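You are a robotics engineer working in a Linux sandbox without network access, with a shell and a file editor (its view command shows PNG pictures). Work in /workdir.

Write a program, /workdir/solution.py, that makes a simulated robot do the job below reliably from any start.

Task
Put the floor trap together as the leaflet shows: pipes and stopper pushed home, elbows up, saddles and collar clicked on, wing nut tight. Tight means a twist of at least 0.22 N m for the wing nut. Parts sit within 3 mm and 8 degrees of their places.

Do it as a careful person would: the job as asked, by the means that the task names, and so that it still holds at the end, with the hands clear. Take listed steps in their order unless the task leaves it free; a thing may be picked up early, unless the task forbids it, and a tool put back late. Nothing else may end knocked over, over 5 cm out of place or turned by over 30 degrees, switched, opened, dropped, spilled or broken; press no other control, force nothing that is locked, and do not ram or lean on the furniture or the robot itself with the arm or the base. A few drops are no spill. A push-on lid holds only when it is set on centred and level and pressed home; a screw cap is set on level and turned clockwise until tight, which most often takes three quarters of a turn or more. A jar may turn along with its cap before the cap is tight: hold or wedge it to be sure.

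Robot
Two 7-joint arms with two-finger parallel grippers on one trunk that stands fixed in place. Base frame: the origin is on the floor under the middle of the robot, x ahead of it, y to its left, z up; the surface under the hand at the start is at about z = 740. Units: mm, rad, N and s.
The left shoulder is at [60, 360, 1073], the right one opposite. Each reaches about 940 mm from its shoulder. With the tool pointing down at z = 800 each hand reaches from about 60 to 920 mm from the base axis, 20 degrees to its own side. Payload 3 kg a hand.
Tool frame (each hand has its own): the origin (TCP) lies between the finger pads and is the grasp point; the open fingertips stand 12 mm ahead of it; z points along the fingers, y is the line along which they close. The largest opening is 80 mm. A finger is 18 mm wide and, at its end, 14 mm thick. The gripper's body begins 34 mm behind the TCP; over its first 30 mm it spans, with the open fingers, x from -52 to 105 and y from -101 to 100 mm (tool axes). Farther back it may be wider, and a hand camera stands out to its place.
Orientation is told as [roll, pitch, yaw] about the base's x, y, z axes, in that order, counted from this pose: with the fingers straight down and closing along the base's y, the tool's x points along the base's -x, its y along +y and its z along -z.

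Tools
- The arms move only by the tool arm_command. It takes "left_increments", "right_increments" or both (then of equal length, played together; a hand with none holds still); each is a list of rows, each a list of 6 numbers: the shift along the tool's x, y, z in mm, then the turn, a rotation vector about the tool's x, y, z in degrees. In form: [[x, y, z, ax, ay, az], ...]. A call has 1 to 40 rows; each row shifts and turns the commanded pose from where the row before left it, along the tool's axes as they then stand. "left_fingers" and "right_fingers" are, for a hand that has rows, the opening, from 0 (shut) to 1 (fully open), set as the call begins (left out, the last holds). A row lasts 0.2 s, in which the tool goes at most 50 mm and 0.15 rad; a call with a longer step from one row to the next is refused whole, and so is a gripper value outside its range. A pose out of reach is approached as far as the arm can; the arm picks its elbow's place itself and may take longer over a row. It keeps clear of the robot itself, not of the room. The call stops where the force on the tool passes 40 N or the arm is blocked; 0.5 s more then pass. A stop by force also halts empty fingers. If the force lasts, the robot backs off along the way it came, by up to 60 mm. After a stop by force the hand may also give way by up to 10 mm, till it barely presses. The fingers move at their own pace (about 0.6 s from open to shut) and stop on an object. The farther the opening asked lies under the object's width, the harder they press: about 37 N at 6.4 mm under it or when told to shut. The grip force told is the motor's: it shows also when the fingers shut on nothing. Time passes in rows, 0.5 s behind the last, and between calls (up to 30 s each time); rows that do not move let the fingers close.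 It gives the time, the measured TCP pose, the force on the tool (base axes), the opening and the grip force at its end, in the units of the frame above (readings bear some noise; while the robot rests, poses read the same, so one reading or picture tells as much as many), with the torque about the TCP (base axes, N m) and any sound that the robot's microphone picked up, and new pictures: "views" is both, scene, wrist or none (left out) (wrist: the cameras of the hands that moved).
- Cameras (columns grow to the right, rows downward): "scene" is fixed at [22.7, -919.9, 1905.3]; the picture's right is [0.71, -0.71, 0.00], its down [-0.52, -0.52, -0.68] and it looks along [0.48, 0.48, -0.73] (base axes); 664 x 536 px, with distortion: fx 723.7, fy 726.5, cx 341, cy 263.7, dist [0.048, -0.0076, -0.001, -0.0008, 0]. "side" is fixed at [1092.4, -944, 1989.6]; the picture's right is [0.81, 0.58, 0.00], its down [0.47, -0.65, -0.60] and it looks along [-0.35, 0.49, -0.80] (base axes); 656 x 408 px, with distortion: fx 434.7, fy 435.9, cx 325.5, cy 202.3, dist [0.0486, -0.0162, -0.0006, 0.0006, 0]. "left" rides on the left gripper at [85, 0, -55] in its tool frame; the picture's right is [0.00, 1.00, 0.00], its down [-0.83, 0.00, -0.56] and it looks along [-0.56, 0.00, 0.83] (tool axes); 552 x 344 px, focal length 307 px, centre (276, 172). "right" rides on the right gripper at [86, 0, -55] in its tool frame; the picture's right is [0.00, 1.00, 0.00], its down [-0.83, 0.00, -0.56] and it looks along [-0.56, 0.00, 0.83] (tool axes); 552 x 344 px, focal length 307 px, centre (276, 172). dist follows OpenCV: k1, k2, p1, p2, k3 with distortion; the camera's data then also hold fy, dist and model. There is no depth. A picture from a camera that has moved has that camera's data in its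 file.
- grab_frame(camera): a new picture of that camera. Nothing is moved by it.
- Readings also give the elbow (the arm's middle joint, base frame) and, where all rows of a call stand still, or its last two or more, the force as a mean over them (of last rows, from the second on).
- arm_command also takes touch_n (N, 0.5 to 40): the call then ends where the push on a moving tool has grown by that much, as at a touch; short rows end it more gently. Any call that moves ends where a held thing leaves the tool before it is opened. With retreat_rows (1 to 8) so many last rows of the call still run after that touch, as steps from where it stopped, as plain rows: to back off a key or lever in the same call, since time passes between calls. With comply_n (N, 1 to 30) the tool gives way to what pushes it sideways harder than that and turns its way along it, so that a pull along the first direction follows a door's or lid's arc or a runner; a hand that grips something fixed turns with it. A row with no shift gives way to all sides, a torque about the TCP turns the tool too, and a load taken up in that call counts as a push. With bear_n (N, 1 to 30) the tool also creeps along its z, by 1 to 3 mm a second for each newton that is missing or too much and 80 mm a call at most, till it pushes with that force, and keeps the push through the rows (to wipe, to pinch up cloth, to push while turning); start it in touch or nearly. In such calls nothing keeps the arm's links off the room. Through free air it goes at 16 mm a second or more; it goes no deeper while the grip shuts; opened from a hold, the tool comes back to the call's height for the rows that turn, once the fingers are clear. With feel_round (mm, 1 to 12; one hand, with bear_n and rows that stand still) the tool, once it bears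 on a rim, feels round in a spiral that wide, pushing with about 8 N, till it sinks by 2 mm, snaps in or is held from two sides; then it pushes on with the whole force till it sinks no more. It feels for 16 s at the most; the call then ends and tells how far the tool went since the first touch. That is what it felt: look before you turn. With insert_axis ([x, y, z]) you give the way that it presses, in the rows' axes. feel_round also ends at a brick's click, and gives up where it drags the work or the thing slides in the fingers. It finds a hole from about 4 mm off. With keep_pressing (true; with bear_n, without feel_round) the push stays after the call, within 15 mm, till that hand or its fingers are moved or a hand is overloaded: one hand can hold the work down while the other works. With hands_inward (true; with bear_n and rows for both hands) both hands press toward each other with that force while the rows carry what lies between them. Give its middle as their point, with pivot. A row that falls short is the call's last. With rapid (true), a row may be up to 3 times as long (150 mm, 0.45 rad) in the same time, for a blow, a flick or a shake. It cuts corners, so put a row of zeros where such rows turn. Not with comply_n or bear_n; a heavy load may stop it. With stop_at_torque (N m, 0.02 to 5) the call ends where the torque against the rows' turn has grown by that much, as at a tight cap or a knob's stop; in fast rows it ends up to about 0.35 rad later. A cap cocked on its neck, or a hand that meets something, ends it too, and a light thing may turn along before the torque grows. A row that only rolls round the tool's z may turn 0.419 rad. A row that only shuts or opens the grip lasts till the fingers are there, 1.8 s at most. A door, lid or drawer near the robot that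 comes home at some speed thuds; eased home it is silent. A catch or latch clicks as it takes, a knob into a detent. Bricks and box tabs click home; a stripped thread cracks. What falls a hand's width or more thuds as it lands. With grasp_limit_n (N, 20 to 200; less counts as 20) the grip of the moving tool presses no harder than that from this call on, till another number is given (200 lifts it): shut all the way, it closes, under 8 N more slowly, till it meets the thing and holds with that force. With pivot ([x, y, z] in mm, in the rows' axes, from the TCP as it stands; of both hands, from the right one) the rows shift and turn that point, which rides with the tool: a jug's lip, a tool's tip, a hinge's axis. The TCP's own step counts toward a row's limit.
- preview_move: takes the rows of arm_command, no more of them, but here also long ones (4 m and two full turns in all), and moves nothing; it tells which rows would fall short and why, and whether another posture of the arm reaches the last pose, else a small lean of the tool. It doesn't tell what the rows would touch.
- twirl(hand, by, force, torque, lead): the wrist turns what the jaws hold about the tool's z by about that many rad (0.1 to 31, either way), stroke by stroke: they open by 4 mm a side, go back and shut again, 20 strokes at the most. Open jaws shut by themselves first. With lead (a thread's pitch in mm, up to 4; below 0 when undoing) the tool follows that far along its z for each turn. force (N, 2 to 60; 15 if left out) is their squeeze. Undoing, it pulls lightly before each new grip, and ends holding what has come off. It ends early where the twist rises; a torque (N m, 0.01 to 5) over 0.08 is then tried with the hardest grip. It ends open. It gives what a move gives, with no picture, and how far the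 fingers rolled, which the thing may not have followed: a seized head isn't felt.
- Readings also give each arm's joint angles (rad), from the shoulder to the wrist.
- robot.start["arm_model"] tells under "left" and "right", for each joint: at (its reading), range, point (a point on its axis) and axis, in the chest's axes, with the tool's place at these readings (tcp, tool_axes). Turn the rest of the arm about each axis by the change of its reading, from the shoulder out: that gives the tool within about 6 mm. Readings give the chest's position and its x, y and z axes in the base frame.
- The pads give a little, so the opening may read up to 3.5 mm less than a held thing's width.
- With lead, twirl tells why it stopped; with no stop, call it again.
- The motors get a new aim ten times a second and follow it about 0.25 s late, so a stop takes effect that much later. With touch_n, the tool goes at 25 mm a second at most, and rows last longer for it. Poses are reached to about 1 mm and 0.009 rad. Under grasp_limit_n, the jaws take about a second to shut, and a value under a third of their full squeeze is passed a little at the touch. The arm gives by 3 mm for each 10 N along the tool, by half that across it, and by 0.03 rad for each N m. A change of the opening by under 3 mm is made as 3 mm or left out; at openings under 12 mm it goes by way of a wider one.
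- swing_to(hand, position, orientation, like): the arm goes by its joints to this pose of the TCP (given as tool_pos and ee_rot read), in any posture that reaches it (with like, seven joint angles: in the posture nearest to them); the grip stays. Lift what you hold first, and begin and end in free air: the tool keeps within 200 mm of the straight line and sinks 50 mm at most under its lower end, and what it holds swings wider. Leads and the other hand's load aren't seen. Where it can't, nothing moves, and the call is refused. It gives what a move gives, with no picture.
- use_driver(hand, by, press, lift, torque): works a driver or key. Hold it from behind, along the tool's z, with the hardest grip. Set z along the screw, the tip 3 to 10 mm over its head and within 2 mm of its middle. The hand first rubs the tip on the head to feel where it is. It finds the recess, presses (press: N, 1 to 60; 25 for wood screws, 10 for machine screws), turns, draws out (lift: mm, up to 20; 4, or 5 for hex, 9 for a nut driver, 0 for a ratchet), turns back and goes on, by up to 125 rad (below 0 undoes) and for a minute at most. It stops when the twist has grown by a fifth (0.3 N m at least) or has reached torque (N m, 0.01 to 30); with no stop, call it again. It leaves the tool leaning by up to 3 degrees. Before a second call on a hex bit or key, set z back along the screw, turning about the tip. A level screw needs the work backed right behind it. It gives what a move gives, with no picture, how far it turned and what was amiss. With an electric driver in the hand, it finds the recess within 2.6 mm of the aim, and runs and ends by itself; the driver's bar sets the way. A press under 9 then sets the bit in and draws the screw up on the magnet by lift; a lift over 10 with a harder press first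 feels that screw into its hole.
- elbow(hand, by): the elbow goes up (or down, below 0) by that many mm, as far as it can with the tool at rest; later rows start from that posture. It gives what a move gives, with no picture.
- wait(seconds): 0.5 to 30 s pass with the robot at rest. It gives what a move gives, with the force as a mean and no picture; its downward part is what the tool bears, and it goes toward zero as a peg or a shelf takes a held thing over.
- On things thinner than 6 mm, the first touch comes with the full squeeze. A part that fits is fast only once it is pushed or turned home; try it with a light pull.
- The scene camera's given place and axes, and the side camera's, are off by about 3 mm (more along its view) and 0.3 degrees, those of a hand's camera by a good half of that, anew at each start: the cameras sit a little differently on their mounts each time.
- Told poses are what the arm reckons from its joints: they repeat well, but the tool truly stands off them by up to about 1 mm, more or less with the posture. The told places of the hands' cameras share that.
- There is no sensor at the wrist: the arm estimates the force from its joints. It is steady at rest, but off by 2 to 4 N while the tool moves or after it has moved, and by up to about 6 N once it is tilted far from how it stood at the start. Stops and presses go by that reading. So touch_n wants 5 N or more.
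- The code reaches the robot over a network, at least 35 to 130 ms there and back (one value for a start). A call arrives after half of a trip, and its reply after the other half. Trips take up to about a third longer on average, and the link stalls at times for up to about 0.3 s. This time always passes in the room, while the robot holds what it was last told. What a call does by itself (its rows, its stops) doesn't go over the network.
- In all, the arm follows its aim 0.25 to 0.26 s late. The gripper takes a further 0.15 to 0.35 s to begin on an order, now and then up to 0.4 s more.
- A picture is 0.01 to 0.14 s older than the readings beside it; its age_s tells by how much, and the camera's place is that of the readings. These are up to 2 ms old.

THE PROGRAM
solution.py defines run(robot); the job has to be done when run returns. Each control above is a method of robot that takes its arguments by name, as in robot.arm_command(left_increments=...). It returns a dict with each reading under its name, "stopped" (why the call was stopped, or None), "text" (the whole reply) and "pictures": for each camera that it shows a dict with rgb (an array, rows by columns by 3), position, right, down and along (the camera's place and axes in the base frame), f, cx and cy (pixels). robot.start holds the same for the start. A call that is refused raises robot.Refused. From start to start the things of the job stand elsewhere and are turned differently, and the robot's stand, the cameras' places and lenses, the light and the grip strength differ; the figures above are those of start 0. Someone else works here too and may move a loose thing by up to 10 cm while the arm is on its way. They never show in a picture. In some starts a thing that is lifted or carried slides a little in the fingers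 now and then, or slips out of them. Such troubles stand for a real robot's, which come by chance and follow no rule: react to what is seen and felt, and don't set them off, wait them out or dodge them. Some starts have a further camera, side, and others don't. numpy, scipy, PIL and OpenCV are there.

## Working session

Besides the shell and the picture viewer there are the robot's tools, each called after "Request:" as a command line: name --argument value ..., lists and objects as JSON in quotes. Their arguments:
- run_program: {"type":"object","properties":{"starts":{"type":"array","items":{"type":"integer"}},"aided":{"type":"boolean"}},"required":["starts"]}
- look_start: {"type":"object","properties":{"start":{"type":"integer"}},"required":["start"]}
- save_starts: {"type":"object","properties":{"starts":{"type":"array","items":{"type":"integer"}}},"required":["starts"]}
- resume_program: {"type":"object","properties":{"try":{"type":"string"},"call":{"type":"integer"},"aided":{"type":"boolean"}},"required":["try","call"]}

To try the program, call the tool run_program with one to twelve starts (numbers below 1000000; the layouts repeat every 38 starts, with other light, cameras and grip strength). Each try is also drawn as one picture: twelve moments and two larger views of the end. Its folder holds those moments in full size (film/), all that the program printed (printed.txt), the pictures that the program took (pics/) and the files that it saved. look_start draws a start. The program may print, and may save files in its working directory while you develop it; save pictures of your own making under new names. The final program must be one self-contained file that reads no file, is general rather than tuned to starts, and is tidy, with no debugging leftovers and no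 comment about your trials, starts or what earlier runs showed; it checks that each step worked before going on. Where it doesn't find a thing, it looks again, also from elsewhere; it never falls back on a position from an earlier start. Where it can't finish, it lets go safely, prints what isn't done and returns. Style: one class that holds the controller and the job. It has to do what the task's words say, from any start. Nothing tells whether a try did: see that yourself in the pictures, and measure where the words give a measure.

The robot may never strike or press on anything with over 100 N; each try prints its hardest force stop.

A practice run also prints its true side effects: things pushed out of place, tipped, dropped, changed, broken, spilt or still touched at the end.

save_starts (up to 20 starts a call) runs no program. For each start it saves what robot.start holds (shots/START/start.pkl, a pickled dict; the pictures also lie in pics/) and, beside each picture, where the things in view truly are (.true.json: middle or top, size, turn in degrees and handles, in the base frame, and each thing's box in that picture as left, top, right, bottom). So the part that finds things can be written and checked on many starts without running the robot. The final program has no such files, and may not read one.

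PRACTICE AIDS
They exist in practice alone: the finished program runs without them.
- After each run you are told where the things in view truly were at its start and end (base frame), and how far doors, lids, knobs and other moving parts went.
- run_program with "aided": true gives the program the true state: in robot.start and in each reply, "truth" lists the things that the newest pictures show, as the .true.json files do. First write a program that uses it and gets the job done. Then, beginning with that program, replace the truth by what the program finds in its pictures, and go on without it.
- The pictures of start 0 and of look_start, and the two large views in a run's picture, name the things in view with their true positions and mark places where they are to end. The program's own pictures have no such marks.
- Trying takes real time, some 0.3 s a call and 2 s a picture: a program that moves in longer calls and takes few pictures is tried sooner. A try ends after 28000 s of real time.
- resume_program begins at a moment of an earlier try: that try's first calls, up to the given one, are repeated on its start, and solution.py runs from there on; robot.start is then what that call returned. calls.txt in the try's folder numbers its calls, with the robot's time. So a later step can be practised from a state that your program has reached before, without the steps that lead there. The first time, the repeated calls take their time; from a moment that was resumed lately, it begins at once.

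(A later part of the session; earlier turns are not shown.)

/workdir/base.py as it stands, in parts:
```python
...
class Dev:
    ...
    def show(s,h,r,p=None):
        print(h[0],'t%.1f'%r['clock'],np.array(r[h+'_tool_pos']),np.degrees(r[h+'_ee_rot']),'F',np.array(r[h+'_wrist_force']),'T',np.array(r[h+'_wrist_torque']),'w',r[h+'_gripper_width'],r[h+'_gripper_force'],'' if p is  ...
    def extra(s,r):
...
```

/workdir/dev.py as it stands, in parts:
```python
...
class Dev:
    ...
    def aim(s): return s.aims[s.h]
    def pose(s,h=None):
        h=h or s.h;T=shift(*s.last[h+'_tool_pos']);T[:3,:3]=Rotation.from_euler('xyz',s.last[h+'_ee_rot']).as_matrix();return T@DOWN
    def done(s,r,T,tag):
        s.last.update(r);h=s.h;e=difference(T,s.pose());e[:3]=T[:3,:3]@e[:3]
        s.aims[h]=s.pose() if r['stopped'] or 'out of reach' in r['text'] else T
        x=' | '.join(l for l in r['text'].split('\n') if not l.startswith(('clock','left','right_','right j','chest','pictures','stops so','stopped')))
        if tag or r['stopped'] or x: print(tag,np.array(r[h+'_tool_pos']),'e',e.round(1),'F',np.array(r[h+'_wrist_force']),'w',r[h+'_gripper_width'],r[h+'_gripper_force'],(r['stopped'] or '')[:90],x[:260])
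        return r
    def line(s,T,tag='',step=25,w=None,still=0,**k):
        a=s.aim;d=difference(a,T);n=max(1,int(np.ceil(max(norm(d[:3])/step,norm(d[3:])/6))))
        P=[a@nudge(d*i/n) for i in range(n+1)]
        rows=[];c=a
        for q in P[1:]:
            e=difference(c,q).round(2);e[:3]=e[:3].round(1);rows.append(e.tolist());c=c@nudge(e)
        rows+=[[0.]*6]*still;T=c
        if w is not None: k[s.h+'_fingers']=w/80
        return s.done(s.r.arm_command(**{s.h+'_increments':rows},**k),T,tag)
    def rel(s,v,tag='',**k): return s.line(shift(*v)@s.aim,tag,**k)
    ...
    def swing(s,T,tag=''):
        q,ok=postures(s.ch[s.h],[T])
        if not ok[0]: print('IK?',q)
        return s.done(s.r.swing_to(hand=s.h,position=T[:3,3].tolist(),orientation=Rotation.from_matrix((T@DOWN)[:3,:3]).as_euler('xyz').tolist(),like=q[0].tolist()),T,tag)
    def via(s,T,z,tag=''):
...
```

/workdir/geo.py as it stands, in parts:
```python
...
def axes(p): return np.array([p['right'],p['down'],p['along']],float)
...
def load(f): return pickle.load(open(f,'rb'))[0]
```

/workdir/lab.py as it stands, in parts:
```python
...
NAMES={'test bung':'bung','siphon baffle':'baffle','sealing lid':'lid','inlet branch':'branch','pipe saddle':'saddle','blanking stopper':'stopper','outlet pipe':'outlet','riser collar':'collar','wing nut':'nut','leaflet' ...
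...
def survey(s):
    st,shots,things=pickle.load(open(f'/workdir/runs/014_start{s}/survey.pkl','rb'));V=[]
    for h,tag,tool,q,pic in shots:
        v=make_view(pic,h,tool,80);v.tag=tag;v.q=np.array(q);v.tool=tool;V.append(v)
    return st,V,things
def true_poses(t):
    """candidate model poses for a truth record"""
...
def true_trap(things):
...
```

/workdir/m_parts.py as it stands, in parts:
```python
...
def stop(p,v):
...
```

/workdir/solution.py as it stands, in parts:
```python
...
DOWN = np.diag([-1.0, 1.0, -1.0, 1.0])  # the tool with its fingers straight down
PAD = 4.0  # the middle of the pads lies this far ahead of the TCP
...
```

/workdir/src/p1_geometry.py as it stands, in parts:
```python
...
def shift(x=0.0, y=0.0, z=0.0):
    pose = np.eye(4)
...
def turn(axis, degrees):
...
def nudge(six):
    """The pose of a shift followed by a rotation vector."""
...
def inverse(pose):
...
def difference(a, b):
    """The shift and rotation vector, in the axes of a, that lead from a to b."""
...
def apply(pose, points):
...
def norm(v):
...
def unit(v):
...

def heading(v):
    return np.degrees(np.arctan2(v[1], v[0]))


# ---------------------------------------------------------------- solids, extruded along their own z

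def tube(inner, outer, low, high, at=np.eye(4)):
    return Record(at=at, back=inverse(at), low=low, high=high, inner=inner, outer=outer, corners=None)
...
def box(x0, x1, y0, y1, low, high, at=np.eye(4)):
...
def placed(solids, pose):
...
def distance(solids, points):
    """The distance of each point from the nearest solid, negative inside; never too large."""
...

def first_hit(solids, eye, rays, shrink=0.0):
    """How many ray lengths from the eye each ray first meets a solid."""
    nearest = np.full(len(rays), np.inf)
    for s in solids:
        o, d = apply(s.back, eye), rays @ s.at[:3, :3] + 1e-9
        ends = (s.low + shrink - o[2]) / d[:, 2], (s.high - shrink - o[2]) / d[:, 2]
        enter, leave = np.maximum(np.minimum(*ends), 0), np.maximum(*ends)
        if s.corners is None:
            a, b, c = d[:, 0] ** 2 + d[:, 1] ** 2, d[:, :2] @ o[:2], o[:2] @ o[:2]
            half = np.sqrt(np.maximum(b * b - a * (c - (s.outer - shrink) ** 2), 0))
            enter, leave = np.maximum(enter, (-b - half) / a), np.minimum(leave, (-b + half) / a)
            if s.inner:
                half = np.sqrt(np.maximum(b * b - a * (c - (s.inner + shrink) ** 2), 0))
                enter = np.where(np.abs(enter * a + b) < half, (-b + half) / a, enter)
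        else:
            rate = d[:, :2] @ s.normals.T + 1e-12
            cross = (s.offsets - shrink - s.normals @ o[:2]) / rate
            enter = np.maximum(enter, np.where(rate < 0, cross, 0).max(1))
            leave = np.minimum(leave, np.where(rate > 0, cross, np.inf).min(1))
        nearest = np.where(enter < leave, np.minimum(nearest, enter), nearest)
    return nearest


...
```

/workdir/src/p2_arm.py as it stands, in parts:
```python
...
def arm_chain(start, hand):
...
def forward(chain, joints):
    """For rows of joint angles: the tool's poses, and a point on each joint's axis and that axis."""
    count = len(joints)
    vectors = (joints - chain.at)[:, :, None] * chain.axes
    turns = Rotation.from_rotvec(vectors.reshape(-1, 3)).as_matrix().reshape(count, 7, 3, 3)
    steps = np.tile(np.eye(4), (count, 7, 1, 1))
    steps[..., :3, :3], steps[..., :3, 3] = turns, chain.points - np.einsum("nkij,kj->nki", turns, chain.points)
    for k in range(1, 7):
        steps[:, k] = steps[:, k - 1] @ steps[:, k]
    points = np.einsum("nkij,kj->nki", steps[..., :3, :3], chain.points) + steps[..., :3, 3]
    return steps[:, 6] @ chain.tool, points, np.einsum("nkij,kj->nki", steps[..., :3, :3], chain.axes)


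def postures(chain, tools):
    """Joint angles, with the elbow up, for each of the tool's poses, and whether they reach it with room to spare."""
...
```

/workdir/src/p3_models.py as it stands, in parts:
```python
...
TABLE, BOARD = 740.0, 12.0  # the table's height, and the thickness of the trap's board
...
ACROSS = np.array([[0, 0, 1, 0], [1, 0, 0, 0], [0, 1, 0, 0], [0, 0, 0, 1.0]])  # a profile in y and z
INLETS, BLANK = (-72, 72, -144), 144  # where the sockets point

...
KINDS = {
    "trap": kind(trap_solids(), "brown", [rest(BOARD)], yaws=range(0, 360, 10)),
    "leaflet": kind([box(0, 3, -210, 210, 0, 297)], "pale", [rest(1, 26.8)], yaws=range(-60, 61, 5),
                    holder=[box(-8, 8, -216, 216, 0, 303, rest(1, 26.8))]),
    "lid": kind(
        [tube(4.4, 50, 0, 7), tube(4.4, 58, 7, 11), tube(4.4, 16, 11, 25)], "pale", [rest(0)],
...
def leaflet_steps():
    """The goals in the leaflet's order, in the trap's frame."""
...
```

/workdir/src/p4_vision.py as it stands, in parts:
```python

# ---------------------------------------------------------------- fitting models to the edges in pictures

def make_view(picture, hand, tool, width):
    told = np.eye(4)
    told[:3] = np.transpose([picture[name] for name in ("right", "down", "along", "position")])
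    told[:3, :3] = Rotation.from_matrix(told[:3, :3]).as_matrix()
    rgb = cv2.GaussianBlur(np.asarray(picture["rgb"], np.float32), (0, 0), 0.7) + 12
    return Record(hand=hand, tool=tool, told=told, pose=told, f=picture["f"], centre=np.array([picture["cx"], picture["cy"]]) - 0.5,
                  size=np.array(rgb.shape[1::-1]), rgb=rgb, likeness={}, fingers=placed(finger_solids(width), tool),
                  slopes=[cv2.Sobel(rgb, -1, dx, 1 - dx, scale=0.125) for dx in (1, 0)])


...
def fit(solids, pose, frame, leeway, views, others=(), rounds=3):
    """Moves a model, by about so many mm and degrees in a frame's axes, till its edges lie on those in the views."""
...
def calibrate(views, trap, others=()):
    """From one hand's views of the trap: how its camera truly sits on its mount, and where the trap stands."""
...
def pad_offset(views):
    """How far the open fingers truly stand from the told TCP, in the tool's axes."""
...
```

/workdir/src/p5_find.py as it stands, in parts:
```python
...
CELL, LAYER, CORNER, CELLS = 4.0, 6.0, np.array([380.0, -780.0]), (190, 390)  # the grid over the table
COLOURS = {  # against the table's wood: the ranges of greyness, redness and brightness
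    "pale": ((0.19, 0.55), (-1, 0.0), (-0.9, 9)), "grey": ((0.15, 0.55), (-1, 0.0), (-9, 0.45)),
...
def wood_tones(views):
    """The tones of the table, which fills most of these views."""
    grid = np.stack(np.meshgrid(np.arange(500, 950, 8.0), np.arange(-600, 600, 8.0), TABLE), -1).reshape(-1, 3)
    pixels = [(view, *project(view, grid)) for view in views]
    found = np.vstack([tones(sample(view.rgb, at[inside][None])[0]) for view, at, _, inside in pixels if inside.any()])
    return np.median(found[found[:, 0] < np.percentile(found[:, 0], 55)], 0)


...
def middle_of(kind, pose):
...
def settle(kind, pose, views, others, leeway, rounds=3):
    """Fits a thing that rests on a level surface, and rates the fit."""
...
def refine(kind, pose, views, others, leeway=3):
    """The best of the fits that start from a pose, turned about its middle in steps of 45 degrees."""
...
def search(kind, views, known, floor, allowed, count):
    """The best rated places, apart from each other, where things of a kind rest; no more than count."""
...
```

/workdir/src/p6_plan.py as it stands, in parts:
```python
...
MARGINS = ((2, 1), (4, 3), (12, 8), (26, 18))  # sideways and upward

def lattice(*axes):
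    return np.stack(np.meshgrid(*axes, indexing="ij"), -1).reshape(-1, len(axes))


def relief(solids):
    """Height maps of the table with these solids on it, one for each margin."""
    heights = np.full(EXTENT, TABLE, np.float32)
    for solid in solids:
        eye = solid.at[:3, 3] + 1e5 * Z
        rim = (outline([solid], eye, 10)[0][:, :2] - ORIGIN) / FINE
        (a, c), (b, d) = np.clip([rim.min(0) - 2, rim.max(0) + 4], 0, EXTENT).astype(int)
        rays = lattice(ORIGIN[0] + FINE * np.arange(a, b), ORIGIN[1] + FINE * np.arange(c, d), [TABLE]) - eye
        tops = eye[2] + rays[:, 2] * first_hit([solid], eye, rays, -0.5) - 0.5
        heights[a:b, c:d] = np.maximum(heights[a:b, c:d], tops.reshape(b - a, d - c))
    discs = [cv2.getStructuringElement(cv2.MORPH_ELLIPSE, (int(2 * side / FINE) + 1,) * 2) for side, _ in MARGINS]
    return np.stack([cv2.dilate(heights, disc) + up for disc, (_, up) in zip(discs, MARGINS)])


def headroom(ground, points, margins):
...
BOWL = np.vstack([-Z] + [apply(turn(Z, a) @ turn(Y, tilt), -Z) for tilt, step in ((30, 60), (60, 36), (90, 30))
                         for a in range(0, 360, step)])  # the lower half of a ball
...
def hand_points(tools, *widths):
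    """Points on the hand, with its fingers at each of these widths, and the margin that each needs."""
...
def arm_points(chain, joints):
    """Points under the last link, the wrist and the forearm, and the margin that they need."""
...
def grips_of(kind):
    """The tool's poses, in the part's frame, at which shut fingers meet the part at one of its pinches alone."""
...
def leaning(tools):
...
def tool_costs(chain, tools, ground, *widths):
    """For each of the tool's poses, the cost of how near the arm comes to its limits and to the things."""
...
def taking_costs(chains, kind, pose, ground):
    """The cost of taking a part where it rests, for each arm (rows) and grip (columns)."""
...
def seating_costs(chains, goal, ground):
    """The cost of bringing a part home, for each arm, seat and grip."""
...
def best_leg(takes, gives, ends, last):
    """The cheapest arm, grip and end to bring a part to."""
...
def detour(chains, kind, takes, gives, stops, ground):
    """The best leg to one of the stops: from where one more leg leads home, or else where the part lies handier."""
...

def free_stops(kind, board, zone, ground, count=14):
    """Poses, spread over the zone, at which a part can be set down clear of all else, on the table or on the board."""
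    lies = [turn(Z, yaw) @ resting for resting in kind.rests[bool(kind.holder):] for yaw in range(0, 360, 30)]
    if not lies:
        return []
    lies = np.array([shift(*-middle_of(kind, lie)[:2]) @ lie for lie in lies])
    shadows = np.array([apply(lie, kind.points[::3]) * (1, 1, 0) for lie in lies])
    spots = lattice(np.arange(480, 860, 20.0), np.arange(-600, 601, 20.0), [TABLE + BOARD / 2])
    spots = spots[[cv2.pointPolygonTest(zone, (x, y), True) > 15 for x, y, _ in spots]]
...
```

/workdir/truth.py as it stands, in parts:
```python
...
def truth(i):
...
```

View /workdir/tmp/a.png

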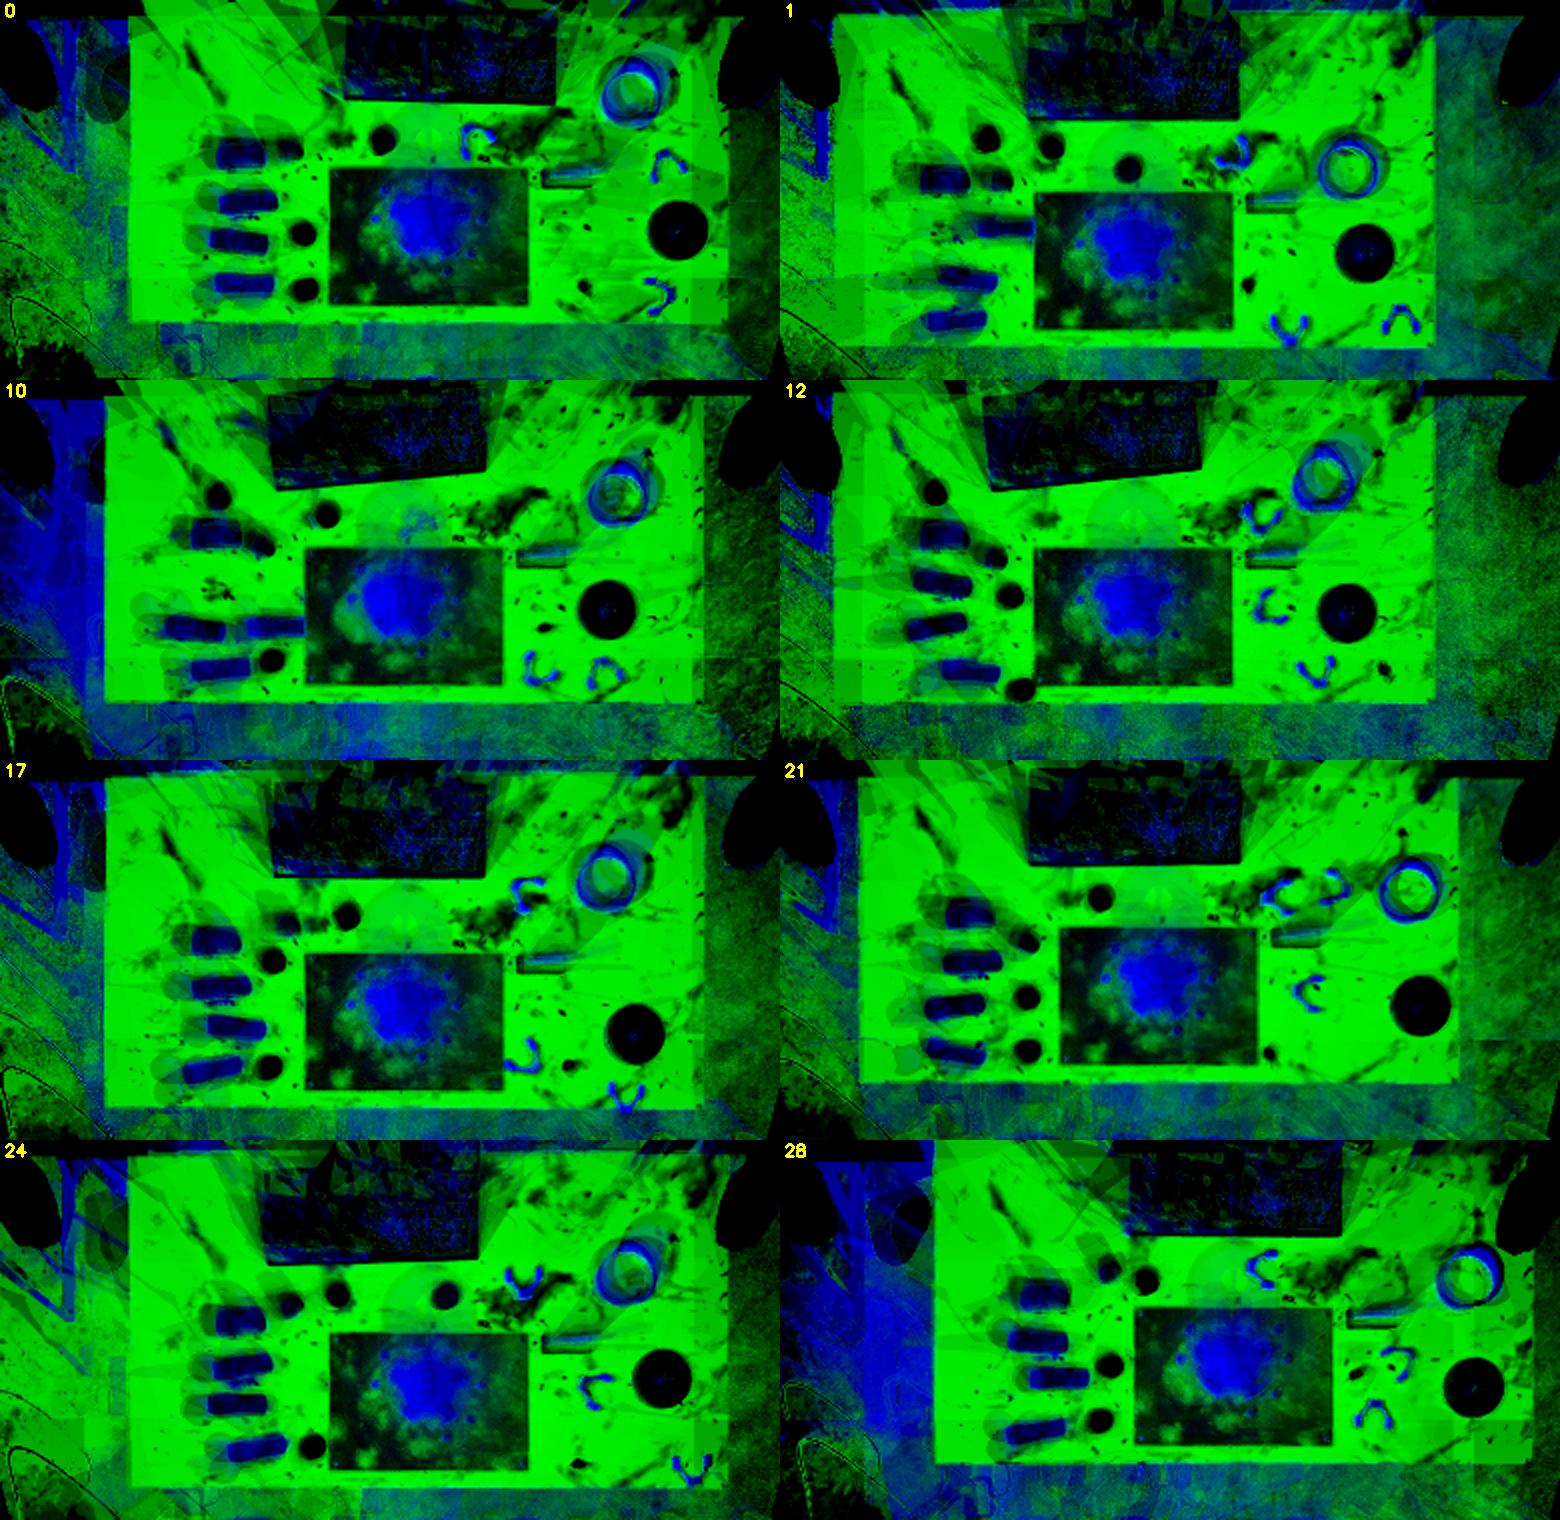

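```bash
cd /workdir && python3 - <<'E'
s=open('src/p3_models.py').read()
s=s.replace('''INLETS, BLANK =''','''BENCH = box(-198, 470, -598, 598, -60, -BOARD)  # the bench top, in the frame of the trap that is screwed onto it
INLETS, BLANK =''')
open('src/p3_models.py','w').write(s)
s=open('src/p6_plan.py').read()
a=s.index('def free_stops(')
s=s[:a]+'''def free_stops(kind, trap, ground, count=14):
    """Poses, spread over the bench, at which a part can be set down clear of all else, on the board or beside it."""
    lies = [turn(Z, yaw) @ resting for resting in kind.rests[bool(kind.holder):] for yaw in range(0, 360, 30)]
    if not lies:
        return []
    lies = np.array([shift(*-middle_of(kind, lie)[:2]) @ lie for lie in lies])
    shadows = np.array([apply(lie, kind.points[::3]) * (1, 1, 0) for lie in lies])
    spots = lattice(np.arange(460, 860, 20.0), np.arange(-600, 601, 20.0), [TABLE])
    spots = spots[inset(BENCH, trap, spots) > 65]
    edges = np.array([inset(KINDS["trap"].solids[0], trap, shadows + spot) for spot in spots])
    raised = inset(KINDS["trap"].solids[0], trap, spots) > 0
    spots[:, 2] += BOARD * raised
    fits = np.where(raised[:, None], edges.min(2) > 3, edges.max(2) < -15)
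    fits &= [headroom(ground, shadows + spot, 2).min(1) > -MARGINS[2][1] - 1 for spot in spots]
    around = np.minimum(headroom(ground, spots[:, None] + 70 * BOWL[-12:], 3) + MARGINS[3][1], 0).mean(1)
    merit, stops = fits.mean(1) + around / 50 - spots[:, 0] / 500, []
    for _ in range(count):
        best = np.argmax(np.where(fits.any(1), merit, -np.inf))
        stops += list(shift(*spots[best]) @ lies[fits[best]])
        fits[norm(spots - spots[best]) < 90] = False
    return np.array(stops)
'''
a=s.index('def lattice(');b=s.index('def relief(')
s=s[:a]+s[b:]
open('src/p6_plan.py','w').write(s)
s=open('src/p1_geometry.py').read()
s=s.replace('''def first_hit(''','''def inset(slab, pose, points):
    """How far within the rim of a level prism at this pose the points lie, seen from above."""
    return (slab.offsets - apply(inverse(pose), points)[..., :2] @ slab.normals.T).min(-1)


def first_hit(''')
s=s.replace('''def heading(v):
    return np.degrees(np.arctan2(v[1], v[0]))
''','''def heading(v):
    return np.degrees(np.arctan2(v[1], v[0]))


def lattice(*axes):
    return np.stack(np.meshgrid(*axes, indexing="ij"), -1).reshape(-1, len(axes))
''')
open('src/p1_geometry.py','w').write(s)
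s=open('src/p5_find.py').read()
s=s.replace("grid = np.stack(np.meshgrid(np.arange(500, 950, 8.0), np.arange(-600, 600, 8.0), TABLE), -1).reshape(-1, 3)","grid = lattice(np.arange(500, 950, 8.0), np.arange(-600, 600, 8.0), [TABLE])")
s=s.replace('''COLOURS = {''','''SPOTS = lattice(*(a + CELL * np.arange(n) for a, n in zip(CORNER, CELLS)), [TABLE]).reshape(*CELLS, 3)
COLOURS = {''')
open('src/p5_find.py','w').write(s)
E
cat > src/p7_job.py <<'E'


# ---------------------------------------------------------------- the controller and the job

HOVER = 100.0  # how far over a grip the hand looks at the part
FOUND = 0.45  # the least score of a thing that counts as seen
SURVEY = [(540, 420, 1080, 0, 18), (720, 480, 1070, 0, 15), (720, 500, 1060, -90, 10), (690, 250, 1060, 75, 10),
          (720, 130, 1070, 0, 15), (540, 120, 1080, 0, 18)]  # x, y, z, yaw and pitch of the left hand; the right mirrors it


class Setback(Exception):
    """A move went wrong in a way that a new look and another try may mend."""


class FloorTrap:
    """Finds the trap and its parts with the hands' cameras and puts them together in the leaflet's order."""

    def __init__(self, robot):
        self.robot, self.readings = robot, dict(robot.start)
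        self.arms = [Record(hand=hand, side=side, chain=arm_chain(robot.start, hand), bias=np.eye(4), pads=np.eye(4),
                            mount=np.zeros(6), wood=None, held=None, grip=None, width=0.0, parked=False)
                     for hand, side in (("right", -1), ("left", 1))]
        self.chains = [arm.chain for arm in self.arms]
        for arm in self.arms:
            arm.aim = self.told(arm)
        self.trap, self.goals = None, leaflet_steps()
        self.fixed, self.things = [box(420, 1100, -700, 700, 0, TABLE + 200)], []
        self.ground = relief(self.fixed)

    # ------------------------------------------------------------ readings and plain moves

    def reading(self, arm, name):
        return np.array(self.readings[f"{arm.hand}_{name}"])

    def told(self, arm):
        pose = shift(*self.reading(arm, "tool_pos"))
        pose[:3, :3] = Rotation.from_euler("xyz", self.reading(arm, "ee_rot")).as_matrix()
        return pose @ DOWN

    def tool(self, arm):
        """Where the fingers truly are."""
        return arm.bias @ self.told(arm) @ arm.pads

    def aimed(self, arm):
        """Where the fingers are told to be."""
        return arm.bias @ arm.aim @ arm.pads

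    def heard(self):
        return any(line.startswith("heard") and ("snap" in line or "click" in line) for line in self.readings["text"].split("\n"))

    def command(self, arm, name, **arguments):
        """Makes one call; tells whether it ran to its end."""
        self.readings.update(getattr(self.robot, name)(**arguments))
        arm.parked = False
        whole = not self.readings["stopped"] and "out of reach" not in self.readings["text"]
        if not whole:
            arm.aim = self.told(arm)
        if arm.held and self.reading(arm, "gripper_width") < max(2.0, 0.5 * arm.width):
            thing, arm.held = arm.held, None
            thing.pose, thing.lost = self.tool(arm) @ inverse(arm.grip), True
            raise Setback(f"the {thing.name} slipped out of the fingers")
        return whole

    def move(self, arm, *poses, pace=40.0, spin=8.0, **options):
        """Leads the fingers straight from pose to pose, by so many mm and degrees a row; tells whether they got there."""
        rows = []
        for pose in poses:
            start = arm.aim
            whole = difference(start, inverse(arm.bias) @ pose @ inverse(arm.pads))
            count = int(np.ceil(max(norm(whole[:3]) / pace, norm(whole[3:]) / spin, 1)))
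            for share in np.arange(1, count + 1) / count:
                row = difference(arm.aim, start @ nudge(share * whole))
                rows.append([*row[:3].round(1).tolist(), *row[3:].round(2).tolist()])
                arm.aim = arm.aim @ nudge(rows[-1])
        return all(self.command(arm, "arm_command", **{f"{arm.hand}_increments": rows[k:k + 40]}, **options)
                   for k in range(0, len(rows), 40))

    def glide(self, arm, *poses, **options):
        """A move that nothing should be in the way of."""
        if not self.move(arm, *poses, **options):
            raise Setback(f"the {arm.hand} hand did not get through")

    def fingers(self, arm, opening):
        rows = {f"{arm.hand}_increments": [[0.0] * 6] * 4, f"{arm.hand}_fingers": float(opening) / 80}
        self.command(arm, "arm_command", **rows)

    def lift(self, arm, height):
        self.glide(arm, shift(z=height) @ self.aimed(arm), pace=20)

    def release(self, arm, opening):
        """Takes the strain off the part and lets go of it."""
        thing, arm.held = arm.held, None
        thing.pose = self.tool(arm) @ inverse(arm.grip)
        self.move(arm, self.tool(arm))
        self.fingers(arm, opening)

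    def travel(self, arm, target):
        """Takes the hand up, over all that is known along a way that its joints can follow, and down to a pose."""
        for other in self.arms:
            if other is not arm and not other.parked and self.trap is not None:
                self.park(other)
        arm.aim = self.told(arm)
        start, shares = self.tool(arm), np.linspace(0, 1, 18)
        posture = postures(arm.chain, [target])[0][0]
        joints = np.linspace(self.reading(arm, "joint angles"), posture, len(shares))
        tools = forward(arm.chain, joints)[0]
        misses = np.linspace(difference(tools[0], start), difference(tools[-1], target), len(shares))
        tools = tools @ np.array([nudge(miss) for miss in misses])
        points = hand_points(tools, np.full(len(tools), self.reading(arm, "gripper_width")))[0]
        if arm.held:
            points = np.concatenate([points, [apply(tool @ inverse(arm.grip), arm.held.kind.points) for tool in tools]], 1)
        room = np.min([headroom(self.ground, points, 3).min(1) - 8, points[..., 2].min(1) - TABLE - 60,
                       headroom(self.ground, *arm_points(arm.chain, joints)).min(1) - 10], 0)
        needed = np.pad(np.maximum(tools[:, 2, 3] - room, np.interp(shares, (0, 1), (start[2, 3], target[2, 3]))), 1, "edge")
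        tools[:, 2, 3] = np.minimum(np.maximum.accumulate(needed)[2:], np.maximum.accumulate(needed[::-1])[:1:-1])
        self.glide(arm, *tools)
        self.straighten(arm)
        self.glide(arm, target, pace=25)

    def straighten(self, arm):
        """Brings the elbow to where the planner takes it to be."""
        joints, reached = postures(arm.chain, [arm.aim])
        if reached[0] and np.abs(joints[0] - self.reading(arm, "joint angles")).max() > 0.2:
            angles = Rotation.from_matrix((arm.aim @ DOWN)[:3, :3]).as_euler("xyz")
            try:
                self.command(arm, "swing_to", hand=arm.hand, position=arm.aim[:3, 3].tolist(), orientation=angles.tolist(),
                             like=joints[0].tolist())
            except self.robot.Refused:
                pass

    def park(self, arm):
        others, self.arms = self.arms, [arm]
        try:
            self.travel(arm, shift(380, 500 * arm.side, 1090) @ DOWN)
        finally:
            self.arms = others
        arm.parked = True

    # ------------------------------------------------------------ looking

    def look(self, arm):
        picture = self.robot.grab_frame(camera=arm.hand)["pictures"][arm.hand]
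        view = make_view(picture, self.tool(arm), self.reading(arm, "gripper_width"))
        view.pose, view.wood = arm.bias @ view.told @ nudge(arm.mount), arm.wood
        return view

    def looks(self, arm, tools):
        """Pictures from those of these poses that the hand gets to."""
        views = []
        for tool, reached in zip(tools, postures(arm.chain, tools)[1]):
            try:
                if reached:
                    self.travel(arm, tool)
                    views.append(self.look(arm))
            except Setback:
                continue
        return views

    def overview(self, arm, offset=0.0):
        return self.looks(arm, [shift(x + offset, arm.side * (y + offset), z) @ turn(Z, arm.side * yaw + offset) @ turn(Y, pitch) @ DOWN
                                for x, y, z, yaw, pitch in SURVEY])

    def circle(self, arm, point, away, yaws):
        """Pictures of a point from several sides, each with the hand as upright as its reach allows."""
        outward = unit(np.cross(point - arm.chain.points[0], Z))
        tools = []
        for yaw in yaws:
            tries = np.array([shift(*point) @ turn(outward, lean) @ turn(Z, arm.side * yaw) @ DOWN @ CAMERA @ shift(z=-away)
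                              @ inverse(CAMERA) @ shift(*-CAMERA[:3, 3] * 0) for lean in (0, 15, 30, 45)])
            tries = np.array([shift(*(point - apply(tool @ CAMERA, away * Z))) @ tool for tool in tries])
            costs = tool_costs(arm.chain, tries, self.ground + 25, np.full(len(tries), 80.0))
            tools += [tool for tool, cost in zip(tries, costs) if np.isfinite(cost)][:1]
        return self.looks(arm, tools) if tools else []

    def solids(self, *without):
        return [s for t in self.things if not t.lost and all(t is not w for w in without) for s in placed(t.kind.solids, t.pose)]

    def scenery(self, *without):
        """What may hide a part: the trap without its board, and the other things."""
        return placed(KINDS["trap"].solids[1:], self.trap) + self.solids(*without)

    def map_without(self, *things):
        self.ground = relief(self.fixed + self.solids(*things))
        return self.ground

    def find_trap(self):
        """Finds the trap and, by looking at it from all round, how each camera and each hand truly sits."""
        for arm in self.arms:
            self.park(arm)
        views = {arm.hand: [] for arm in self.arms}
        for offset in (0, 30, -30):
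            for arm in self.arms:
                views[arm.hand] += self.overview(arm, offset)
                self.park(arm)
                arm.wood = wood_tones(views[arm.hand])
                for view in views[arm.hand]:
                    view.wood = arm.wood
            found = search(KINDS["trap"], sum(views.values(), []), [], np.zeros(CELLS, int), np.ones(CELLS, bool), 1)
            if found and found[0].score > 0.22:
                break
        else:
            raise Setback("the trap is nowhere to be seen")
        rough = found[0].pose
        self.ground = relief([box(-200, 200, -600, 600, 0, 80, rough), box(-60, 60, -60, 60, 0, 170, rough),
                              box(200, 470, -330, 380, 0, 255, rough @ shift(90))])
        for arm in self.arms:
            views[arm.hand] += self.circle(arm, apply(rough, 50 * Z), 290, (70, 20, -35, -90, -135, -180))
            arm.mount, seen = calibrate(views[arm.hand], rough)
            self.park(arm)
            arm.pads = pad_offset(views[arm.hand])
            self.trap = shift(z=TABLE + BOARD - seen[2, 3]) @ seen if self.trap is None else self.trap
            arm.bias = self.trap @ inverse(seen)
            for view in views[arm.hand]:
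                view.pose, view.fingers = arm.bias @ view.pose, placed(view.fingers, arm.bias)
        self.fixed = placed(KINDS["trap"].solids, self.trap)
        for goal in self.goals:
            goal.seats, goal.way = self.trap @ goal.seats, self.trap[:3, :3] @ goal.way
        return sum(views.values(), [])

    def find_lost(self, views, allowed=True):
        """Searches these views for each thing whose place is not known."""
        floor = round(BOARD / LAYER) * (inset(KINDS["trap"].solids[0], self.trap, SPOTS) > 0)
        allowed = allowed & (inset(BENCH, self.trap, SPOTS) > 0)
        for kind in KINDS.values():
            lost = [thing for thing in self.things if thing.kind is kind and thing.lost]
            if lost:
                for thing, found in zip(lost, search(kind, views, self.scenery(), floor, allowed, len(lost))):
                    if found.score > FOUND:
                        thing.pose, thing.lost = found.pose, False

    def take_stock(self):
        views = self.find_trap()
        self.things = [Record(name=name, kind=kind, pose=None, lost=True, loose=bool(kind.pinches))
                       for name, kind in KINDS.items() if name != "trap" for _ in range(kind.count)]
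        self.find_lost(views)
        for thing in self.things:
            if not thing.lost and np.allclose(thing.pose[2], (shift(z=TABLE) @ thing.kind.rests[0])[2]):
                self.fixed += placed(thing.kind.holder, thing.pose @ inverse(thing.kind.rests[0]))
        if self.things[0].lost:
            self.fixed.append(box(290, 470, -330, 380, 0, 255, self.trap))

    def find_again(self):
        """Looks for what is lost: first around where it was, then all over the bench."""
        for thing in self.things:
            if thing.loose and thing.lost and thing.pose is not None:
                self.map_without()
                point = middle_of(thing.kind, thing.pose) * (1, 1, 0) + (0, 0, TABLE)
                arm = self.arms[int(point[1] > 0)]
                self.fingers(arm, 80)
                self.find_lost(self.circle(arm, point, 330, (60, -20, -100, -170)), norm(SPOTS - point) < 220)
        for offset in (30, -30):
            if any(thing.loose and thing.lost for thing in self.things):
                self.map_without()
                self.find_lost([view for arm in self.arms for view in self.overview(arm, offset)])

    # ------------------------------------------------------------ handling

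    def take(self, thing, leg):
        """Looks at a part from over its grip, twice on the way down, and takes it."""
        arm, grips, planned = self.arms[leg.arm], grips_of(thing.kind), thing.pose
        grip, others = grips.tool[leg.grip], self.scenery(thing)
        self.map_without()
        self.fingers(arm, grips.opening[leg.grip])
        self.travel(arm, shift(z=HOVER) @ thing.pose @ grip)
        for height in (40, 0):
            view = self.look(arm)
            found = settle(thing.kind, thing.pose, [view], others, 2.5)
            if height:
                found = max(found, refine(thing.kind, thing.pose, [view], others), key=lambda fit: fit.score + 0.1 * (fit is found))
            if found.score < FOUND:
                thing.lost = True
                raise Setback(f"the {thing.name} is not where it was")
            thing.pose = found.pose
            change = difference(planned @ grip, thing.pose @ grip)
            if norm(change[:3]) > 8 or norm(change[3:]) > 10:
                raise Setback(f"the {thing.name} lies otherwise than was thought")
            aside = shift(z=self.aimed(arm)[2, 3] - (thing.pose @ grip)[2, 3]) @ thing.pose @ grip
            self.glide(arm, aside, shift(z=height) @ thing.pose @ grip, pace=5, touch_n=12)
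        self.fingers(arm, 0)
        width = self.reading(arm, "gripper_width")
        if not -4.5 < width - grips.width[leg.grip] < 2.5:
            self.fingers(arm, grips.opening[leg.grip])
            raise Setback(f"the fingers missed the {thing.name}")
        arm.held, arm.grip, arm.width, arm.opening = thing, grip, width, grips.opening[leg.grip]
        self.map_without(thing)
        self.lift(arm, 25)

    def see_held(self, arm, view):
        """Finds out how the part sits in the fingers."""
        kind, tool = arm.held.kind, self.tool(arm)
        fits = [fit(kind.solids, tool @ inverse(arm.grip), tool @ shift(z=PAD), leeway, [view])
                for leeway in ([1.5, 0.4, 1.5, 0.5, 2, 1], [6, 0.5, 6, 1.5, 12, 4])]
        found = fits[int(fits[1].quality > fits[0].quality + 0.08)]
        if found.quality > 0.3:
            arm.grip = inverse(found.pose) @ tool

    def see_seat(self, arm, view, seat):
        """The shift of the trap around a seat, as this view shows it."""
        solids = placed(KINDS["trap"].solids, self.trap) + self.solids(*(thing for thing in self.things if thing.loose))
        near = [solid for solid in solids if distance([solid], seat[None, :3, 3])[0] < 90]
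        held = placed(arm.held.kind.solids, self.tool(arm) @ inverse(arm.grip))
        found = fit(near, np.eye(4), seat, [0.8, 0.8, 0.5, 0, 0, 0], [view], held + solids)
        return found.pose if found.quality > 0.3 and found.seen > 60 else np.eye(4)

    def set_down(self, arm, pose):
        thing = arm.held
        self.travel(arm, shift(z=40) @ pose @ arm.grip)
        self.see_held(arm, self.look(arm))
        self.glide(arm, shift(z=40) @ pose @ arm.grip, shift(z=8) @ pose @ arm.grip, pace=5, touch_n=12)
        self.move(arm, shift(z=-3) @ pose @ arm.grip, pace=1, touch_n=5)
        self.release(arm, arm.opening)
        thing.pose = pose
        self.lift(arm, 60)

    def line_up(self, arm, goal, seat):
        """Brings a part before its seat, and returns the seat as it shows from there."""
        back, seen = shift(*-goal.way * (goal.depth + 8)), seat
        self.travel(arm, shift(z=60) @ back @ seat @ arm.grip)
        for _ in range(2):
            view = self.look(arm)
            self.see_held(arm, view)
            seen = self.see_seat(arm, view, seen) @ seat
            entry = back @ seen @ arm.grip
            self.glide(arm, shift(z=max(0, self.aimed(arm)[2, 3] - entry[2, 3])) @ entry, entry, pace=5, touch_n=12)
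        return seen

    def ahead(self, arm, goal, seat):
        """How far the held part still is from its seat."""
        return ((seat @ arm.grip)[:3, 3] - self.tool(arm)[:3, 3]) @ goal.way

    def enter(self, arm, goal, seat):
        """Slides a part in till it is nearly home; where it meets the rim, tries again a little to each side."""
        across = unit(np.cross(goal.way, goal.way[[1, 2, 0]]))
        offsets = [0 * across] + [radius * apply(turn(goal.way, a), across) for radius in (1.5, 3) for a in range(0, 360, 60)]
        short = 0.0 if goal.finish == "slide" else 2.5
        for offset in offsets:
            home = shift(*offset) @ seat @ arm.grip
            self.move(arm, shift(*-goal.way * (self.ahead(arm, goal, seat) + 3 * offset.any())) @ home)
            self.move(arm, shift(*-goal.way * short) @ home, pace=2, touch_n=7)
            if self.ahead(arm, goal, seat) < short + 2.5:
                return
        self.move(arm, shift(*-goal.way * (goal.depth + 8)) @ seat @ arm.grip, pace=4)
        raise Setback(f"the {goal.name} does not go in")

    def push(self, arm, way, most):
        """Pushes, a little harder each time, till something snaps or the force is reached; tells whether it snapped."""
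        idle = self.reading(arm, "wrist_force") @ way
        for _ in range(24):
            whole = self.move(arm, shift(*1.5 * way) @ self.aimed(arm))
            if self.heard():
                return True
            if not whole or min(idle, 2) - self.reading(arm, "wrist_force") @ way > most:
                break
        return False

    def screw(self, arm):
        """Turns the nut down in half turns, with a new grip for each, till it is tight."""
        thing, grip = arm.held, arm.grip
        sense = np.sign(arm.chain.axes[6] @ arm.chain.tool[:3, 2])
        stroke = 90 + sense * np.degrees(arm.chain.limits[6].mean() - self.reading(arm, "joint angles")[6])

        def roll(degrees, sink=0.0, **options):
            nut, shares = self.aimed(arm) @ inverse(grip), np.linspace(0, 1, 2 + int(abs(degrees) / 20))[1:]
            return self.move(arm, *(shift(*nut[:3, 3]) @ turn(Z, -share * degrees) @ shift(*-nut[:3, 3] - share * sink * Z)
                                    @ nut @ grip for share in shares), spin=20, **options)

        for _ in range(30):
            if stroke > 10 and not roll(stroke, 0.65 * stroke / 180, stop_at_torque=0.35):
                for _ in range(24):
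                    roll(4)
                    self.command(arm, "wait", seconds=0.5)
                    if self.reading(arm, "wrist_torque")[2] > 0.6:
                        return True
            arm.held, stroke = None, 180
            self.fingers(arm, 58)
            roll(-stroke)
            self.fingers(arm, 0)
            arm.held = thing
        return False

    def press(self, thing):
        """Presses the collar on with the tips of the open fingers, near its middle; tells whether it clicked."""
        tools = np.array([thing.pose @ turn(Z, a) @ shift(13, 0, 38 + 12) @ DOWN @ turn(Z, b) for a in range(0, 360, 30) for b in (0, 180)])
        costs = [tool_costs(chain, shift(z=3) @ tools, self.map_without(), np.full(len(tools), 80.0)) for chain in self.chains]
        index, best = np.unravel_index(np.argmin(costs), np.shape(costs))
        arm = self.arms[index]
        self.fingers(arm, 80)
        self.travel(arm, shift(z=15) @ tools[best])
        self.move(arm, tools[best], pace=2, touch_n=7)
        clicked = self.heard() or self.push(arm, -Z, 34)
        self.lift(arm, 60)
        return clicked

    def fit_in(self, arm, goal, seat):
        """Brings the held part home and lets go of it; tells whether it is fast there."""
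        thing = arm.held
        seen = self.line_up(arm, goal, seat)
        self.enter(arm, goal, seen)
        fast = self.heard() or goal.finish == "slide" or self.push(arm, goal.way, 37 if goal.finish == "snap" else 6)
        if goal.finish == "screw":
            fast = self.screw(arm)
        self.release(arm, 58 if goal.finish == "screw" else arm.opening)
        thing.pose, thing.loose = shift(z={"slide": -21, "screw": -8}.get(goal.finish, 0)) @ seat, False
        self.lift(arm, 70)
        self.verify(arm, thing)
        return fast or goal.finish == "rest" or goal.finish == "press" and self.press(thing)

    def verify(self, arm, thing):
        found = fit(thing.kind.solids, thing.pose, thing.pose, [2, 2, 2, 2, 2, 2], [self.look(arm)], self.scenery(thing))
        return found

    # ------------------------------------------------------------ the job

    def next_leg(self, thing, goal, ground):
        """The next leg of a part's way: home, if that is easy, or else to a stop from where it is."""
        takes, seats = taking_costs(self.chains, thing.kind, thing.pose, ground), seating_costs(self.chains, goal, ground)
        leg = best_leg(takes, seats, goal.seats, True)
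        if leg.cost > 7 and np.isfinite(takes).any() and len(stops := free_stops(thing.kind, self.trap, ground)):
            leg = min(leg, detour(self.chains, thing.kind, takes, seats.min(1), stops, ground), key=lambda way: way.cost)
        return leg

    def finished(self):
        """The solids of the parts still to come, in their seats and on the last stretch there."""
        return [solid for goal in self.goals for back in (0, goal.depth + 8)
                for solid in placed(goal.kind.solids, shift(*-goal.way * back) @ goal.seats[0])]

    def put_aside(self, thing):
        """Sets a part down where it is in no one's way and can still be taken when the rest is built."""
        takes = taking_costs(self.chains, thing.kind, thing.pose, self.map_without(thing))
        later = relief(self.fixed + self.solids(thing) + self.finished())
        stops = [stop for stop in free_stops(thing.kind, self.trap, later) if norm(stop[:2, 3] - thing.pose[:2, 3]) > 80]
        if not stops or not np.isfinite(takes).any():
            return False
        goal = next(goal for goal in self.goals if goal.kind is thing.kind)
        leg = detour(self.chains, thing.kind, takes, seating_costs(self.chains, goal, self.ground).min(1), np.array(stops), later)
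        if np.isfinite(leg.cost):
            self.take(thing, leg)
            self.set_down(self.arms[leg.arm], leg.end)
        return np.isfinite(leg.cost)

    def loose(self, point, kind=None):
        """The parts that lie about, of one kind or of any, the nearest to a point first."""
        things = [thing for thing in self.things if thing.loose and not thing.lost and kind in (None, thing.kind)]
        return sorted(things, key=lambda thing: norm(middle_of(thing.kind, thing.pose)[:2] - point[:2]))

    def make_room(self, goal, chosen):
        """Takes away the parts that this step would run into, or that could not be taken after it."""
        way = [s for back in (0, goal.depth + 8) for s in placed(goal.kind.solids, shift(*-goal.way * back) @ goal.seats[0])]
        built = self.fixed + self.solids(*(thing for thing in self.things if thing.loose))
        for thing in self.loose(goal.seats[0, :3, 3]):
            gap = distance(way, apply(thing.pose, thing.kind.points)).min()
            if thing is not chosen and gap < 120:
                before, after = (taking_costs(self.chains, thing.kind, thing.pose, relief(built + extra)).min()
                                 for extra in ([], way[:len(way) // 2]))
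                if gap < 8 or after > before + 3:
                    self.put_aside(thing)

    def advance(self, goal):
        """Carries out one leg towards a goal; tells whether the goal is reached."""
        self.find_again()
        things = self.loose(goal.seats[0, :3, 3], goal.kind)
        if not things:
            raise Setback(f"no {goal.name} is to be seen")
        legs = [(self.next_leg(thing, goal, self.map_without(thing)), thing) for thing in things[:1]]
        if legs[0][0].cost > 20:
            legs += [(self.next_leg(thing, goal, self.map_without(thing)), thing) for thing in things[1:]]
        leg, thing = min(legs, key=lambda pair: pair[0].cost)
        if leg.cost > 20:
            for other in self.loose(middle_of(thing.kind, thing.pose))[1:4]:
                if self.next_leg(thing, goal, self.map_without(thing, other)).cost < leg.cost - 8 and self.put_aside(other):
                    return False
        if not np.isfinite(leg.cost):
            raise Setback(f"no grip leads the {goal.name} to its place")
        if leg.last and not goal.cleared:
            self.make_room(goal, thing)
            goal.cleared = True
            return False
        self.take(thing, leg)
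        if not leg.last:
            self.set_down(self.arms[leg.arm], leg.end)
            return False
        if not self.fit_in(self.arms[leg.arm], goal, leg.end):
            print(f"The {goal.name} may not be fast.")
        return True

    def recover(self):
        """Sets down what is held, where it was taken, and raises the hands."""
        for arm in self.arms:
            try:
                if arm.held:
                    self.set_down(arm, arm.held.pose)
                elif not arm.parked:
                    self.lift(arm, 60)
            except Setback as setback:
                print(f"While backing off, {setback}.")

    def assemble(self):
        self.take_stock()
        while self.goals:
            self.goals[0].cleared = False
            for _ in range(14):
                try:
                    if self.advance(self.goals[0]):
                        break
                except Setback as setback:
                    print(f"Trying again: {setback}.")
                    self.recover()
            else:
                break
            self.goals.pop(0)
        self.map_without()
        for arm in self.arms:
            if not arm.parked:
                self.park(arm)
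        print("Not done: " + ", ".join(goal.name for goal in self.goals) if self.goals else "The floor trap is put together.")


def run(robot):
    FloorTrap(robot).assemble()
E
python3 - <<'E'
s=open('/workdir/src/p4_vision.py').read()
s=s.replace("def make_view(picture, hand, tool, width):","def make_view(picture, tool, width):").replace("Record(hand=hand, tool=tool,","Record(tool=tool,")
open('/workdir/src/p4_vision.py','w').write(s)
s=open('/workdir/lab.py').read()
s=s.replace("v=make_view(pic,h,tool,80);","v=make_view(pic,tool,80);v.hand=h;").replace("p[1-6]*","p[1-7]*")
open('/workdir/lab.py','w').write(s)
E
cat > t9.py <<'E'
from lab import *
from truth import truth
st=pickle.load(open('shots/0/start.pkl','rb'))
class Mock(FloorTrap):
    def take_stock(self):
        T=truth(self.s);self.trap=true_trap(T);self.fixed=placed(KINDS['trap'].solids,self.trap);self.line=''
        self.things=[Record(name=NAMES[t['name']],kind=KINDS[NAMES[t['name']]],pose=true_poses(t)[0],lost=False,loose=t['name']!='leaflet') for t in T]
        if not any(t.name=='leaflet' for t in self.things): self.things.append(Record(name='leaflet',kind=KINDS['leaflet'],pose=shift(*(self.trap[:2,3]+[240,30]),740)@KINDS['leaflet'].rests[0],lost=False,loose=False))
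        for t in self.things:self.fixed+=placed(t.kind.holder,t.pose@inverse(t.kind.rests[0]))
        for g in self.goals:g.seats,g.way=self.trap@g.seats,self.trap[:3,:3]@g.way
        self.goals=[g for i,g in enumerate(self.goals) if sum(t.kind is g.kind for t in self.things)>sum(h.kind is g.kind for h in self.goals[:i])]
        self.line='%2d (%d,%d) n%d'%(self.s,*self.trap[:2,3],len(self.things));self.legs=0
    def take(self,thing,leg):
        g=grips_of(thing.kind).tool[leg.grip];self.legs+=1
        self.line+=' %s%s:%s%.0f(%d>%d)'%('' if thing.kind is self.goals[0].kind else '*',thing.name[:3],'rl'[leg.arm],leg.cost,leaning(thing.pose@g),leaning(leg.end@g));self.arms[leg.arm].held=thing
    def set_down(self,arm,pose):arm.held.pose=pose;arm.held=None
    def fit_in(self,arm,goal,seat):t=arm.held;t.pose=shift(z=-21*(goal.name=='baffle'))@seat;t.loose=False;arm.held=None;return True
    def park(self,arm):pass
    def recover(self):raise SystemError
if __name__=='__main__':
  import io,contextlib
  for s in [int(a) for a in sys.argv[1:]] or range(38):
    m=Mock(Record(start=st));m.s=s;t0=time.time();o=io.StringIO()
    with contextlib.redirect_stdout(o):
        try:m.assemble()
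        except SystemError:pass
    print(m.line,'legs',m.legs,'t%.0f'%(time.time()-t0),'' if 'put together' in o.getvalue() else '!!! '+o.getvalue().strip(),flush=True)
E
export OMP_NUM_THREADS=1; (python3 t9.py 0 1 2 3 > tmp/o1 2>&1 &  python3 t9.py 4 5 6 7 > tmp/o2 2>&1; wait); cat tmp/o1 tmp/o2
```

```text
Traceback (most recent call last):
  File "/workdir/t9.py", line 25, in <module>
    try:m.assemble()
        ~~~~~~~~~~^^
  File "/workdir/src/p7_job.py", line 503, in assemble
    if self.advance(self.goals[0]):
       ~~~~~~~~~~~~^^^^^^^^^^^^^^^
  File "/workdir/src/p7_job.py", line 461, in advance
    things = self.loose(goal.seats[0, :3, 3], goal.kind)
  File "/workdir/src/p7_job.py", line 443, in loose
    things = [thing for thing in self.things if thing.loose and not thing.lost and kind in (None, thing.kind)]
                                                                                   ^^^^^^^^^^^^^^^^^^^^^^^^^^
ValueError: The truth value of an array with more than one element is ambiguous. Use a.any() or a.all()
Traceback (most recent call last):
  File "/workdir/t9.py", line 25, in <module>
    try:m.assemble()
        ~~~~~~~~~~^^
  File "/workdir/src/p7_job.py", line 503, in assemble
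    if self.advance(self.goals[0]):
       ~~~~~~~~~~~~^^^^^^^^^^^^^^^
  File "/workdir/src/p7_job.py", line 461, in advance
    things = self.loose(goal.seats[0, :3, 3], goal.kind)
  File "/workdir/src/p7_job.py", line 443, in loose
    things = [thing for thing in self.things if thing.loose and not thing.lost and kind in (None, thing.kind)]
                                                                                   ^^^^^^^^^^^^^^^^^^^^^^^^^^
ValueError: The truth value of an array with more than one element is ambiguous. Use a.any() or a.all()
```

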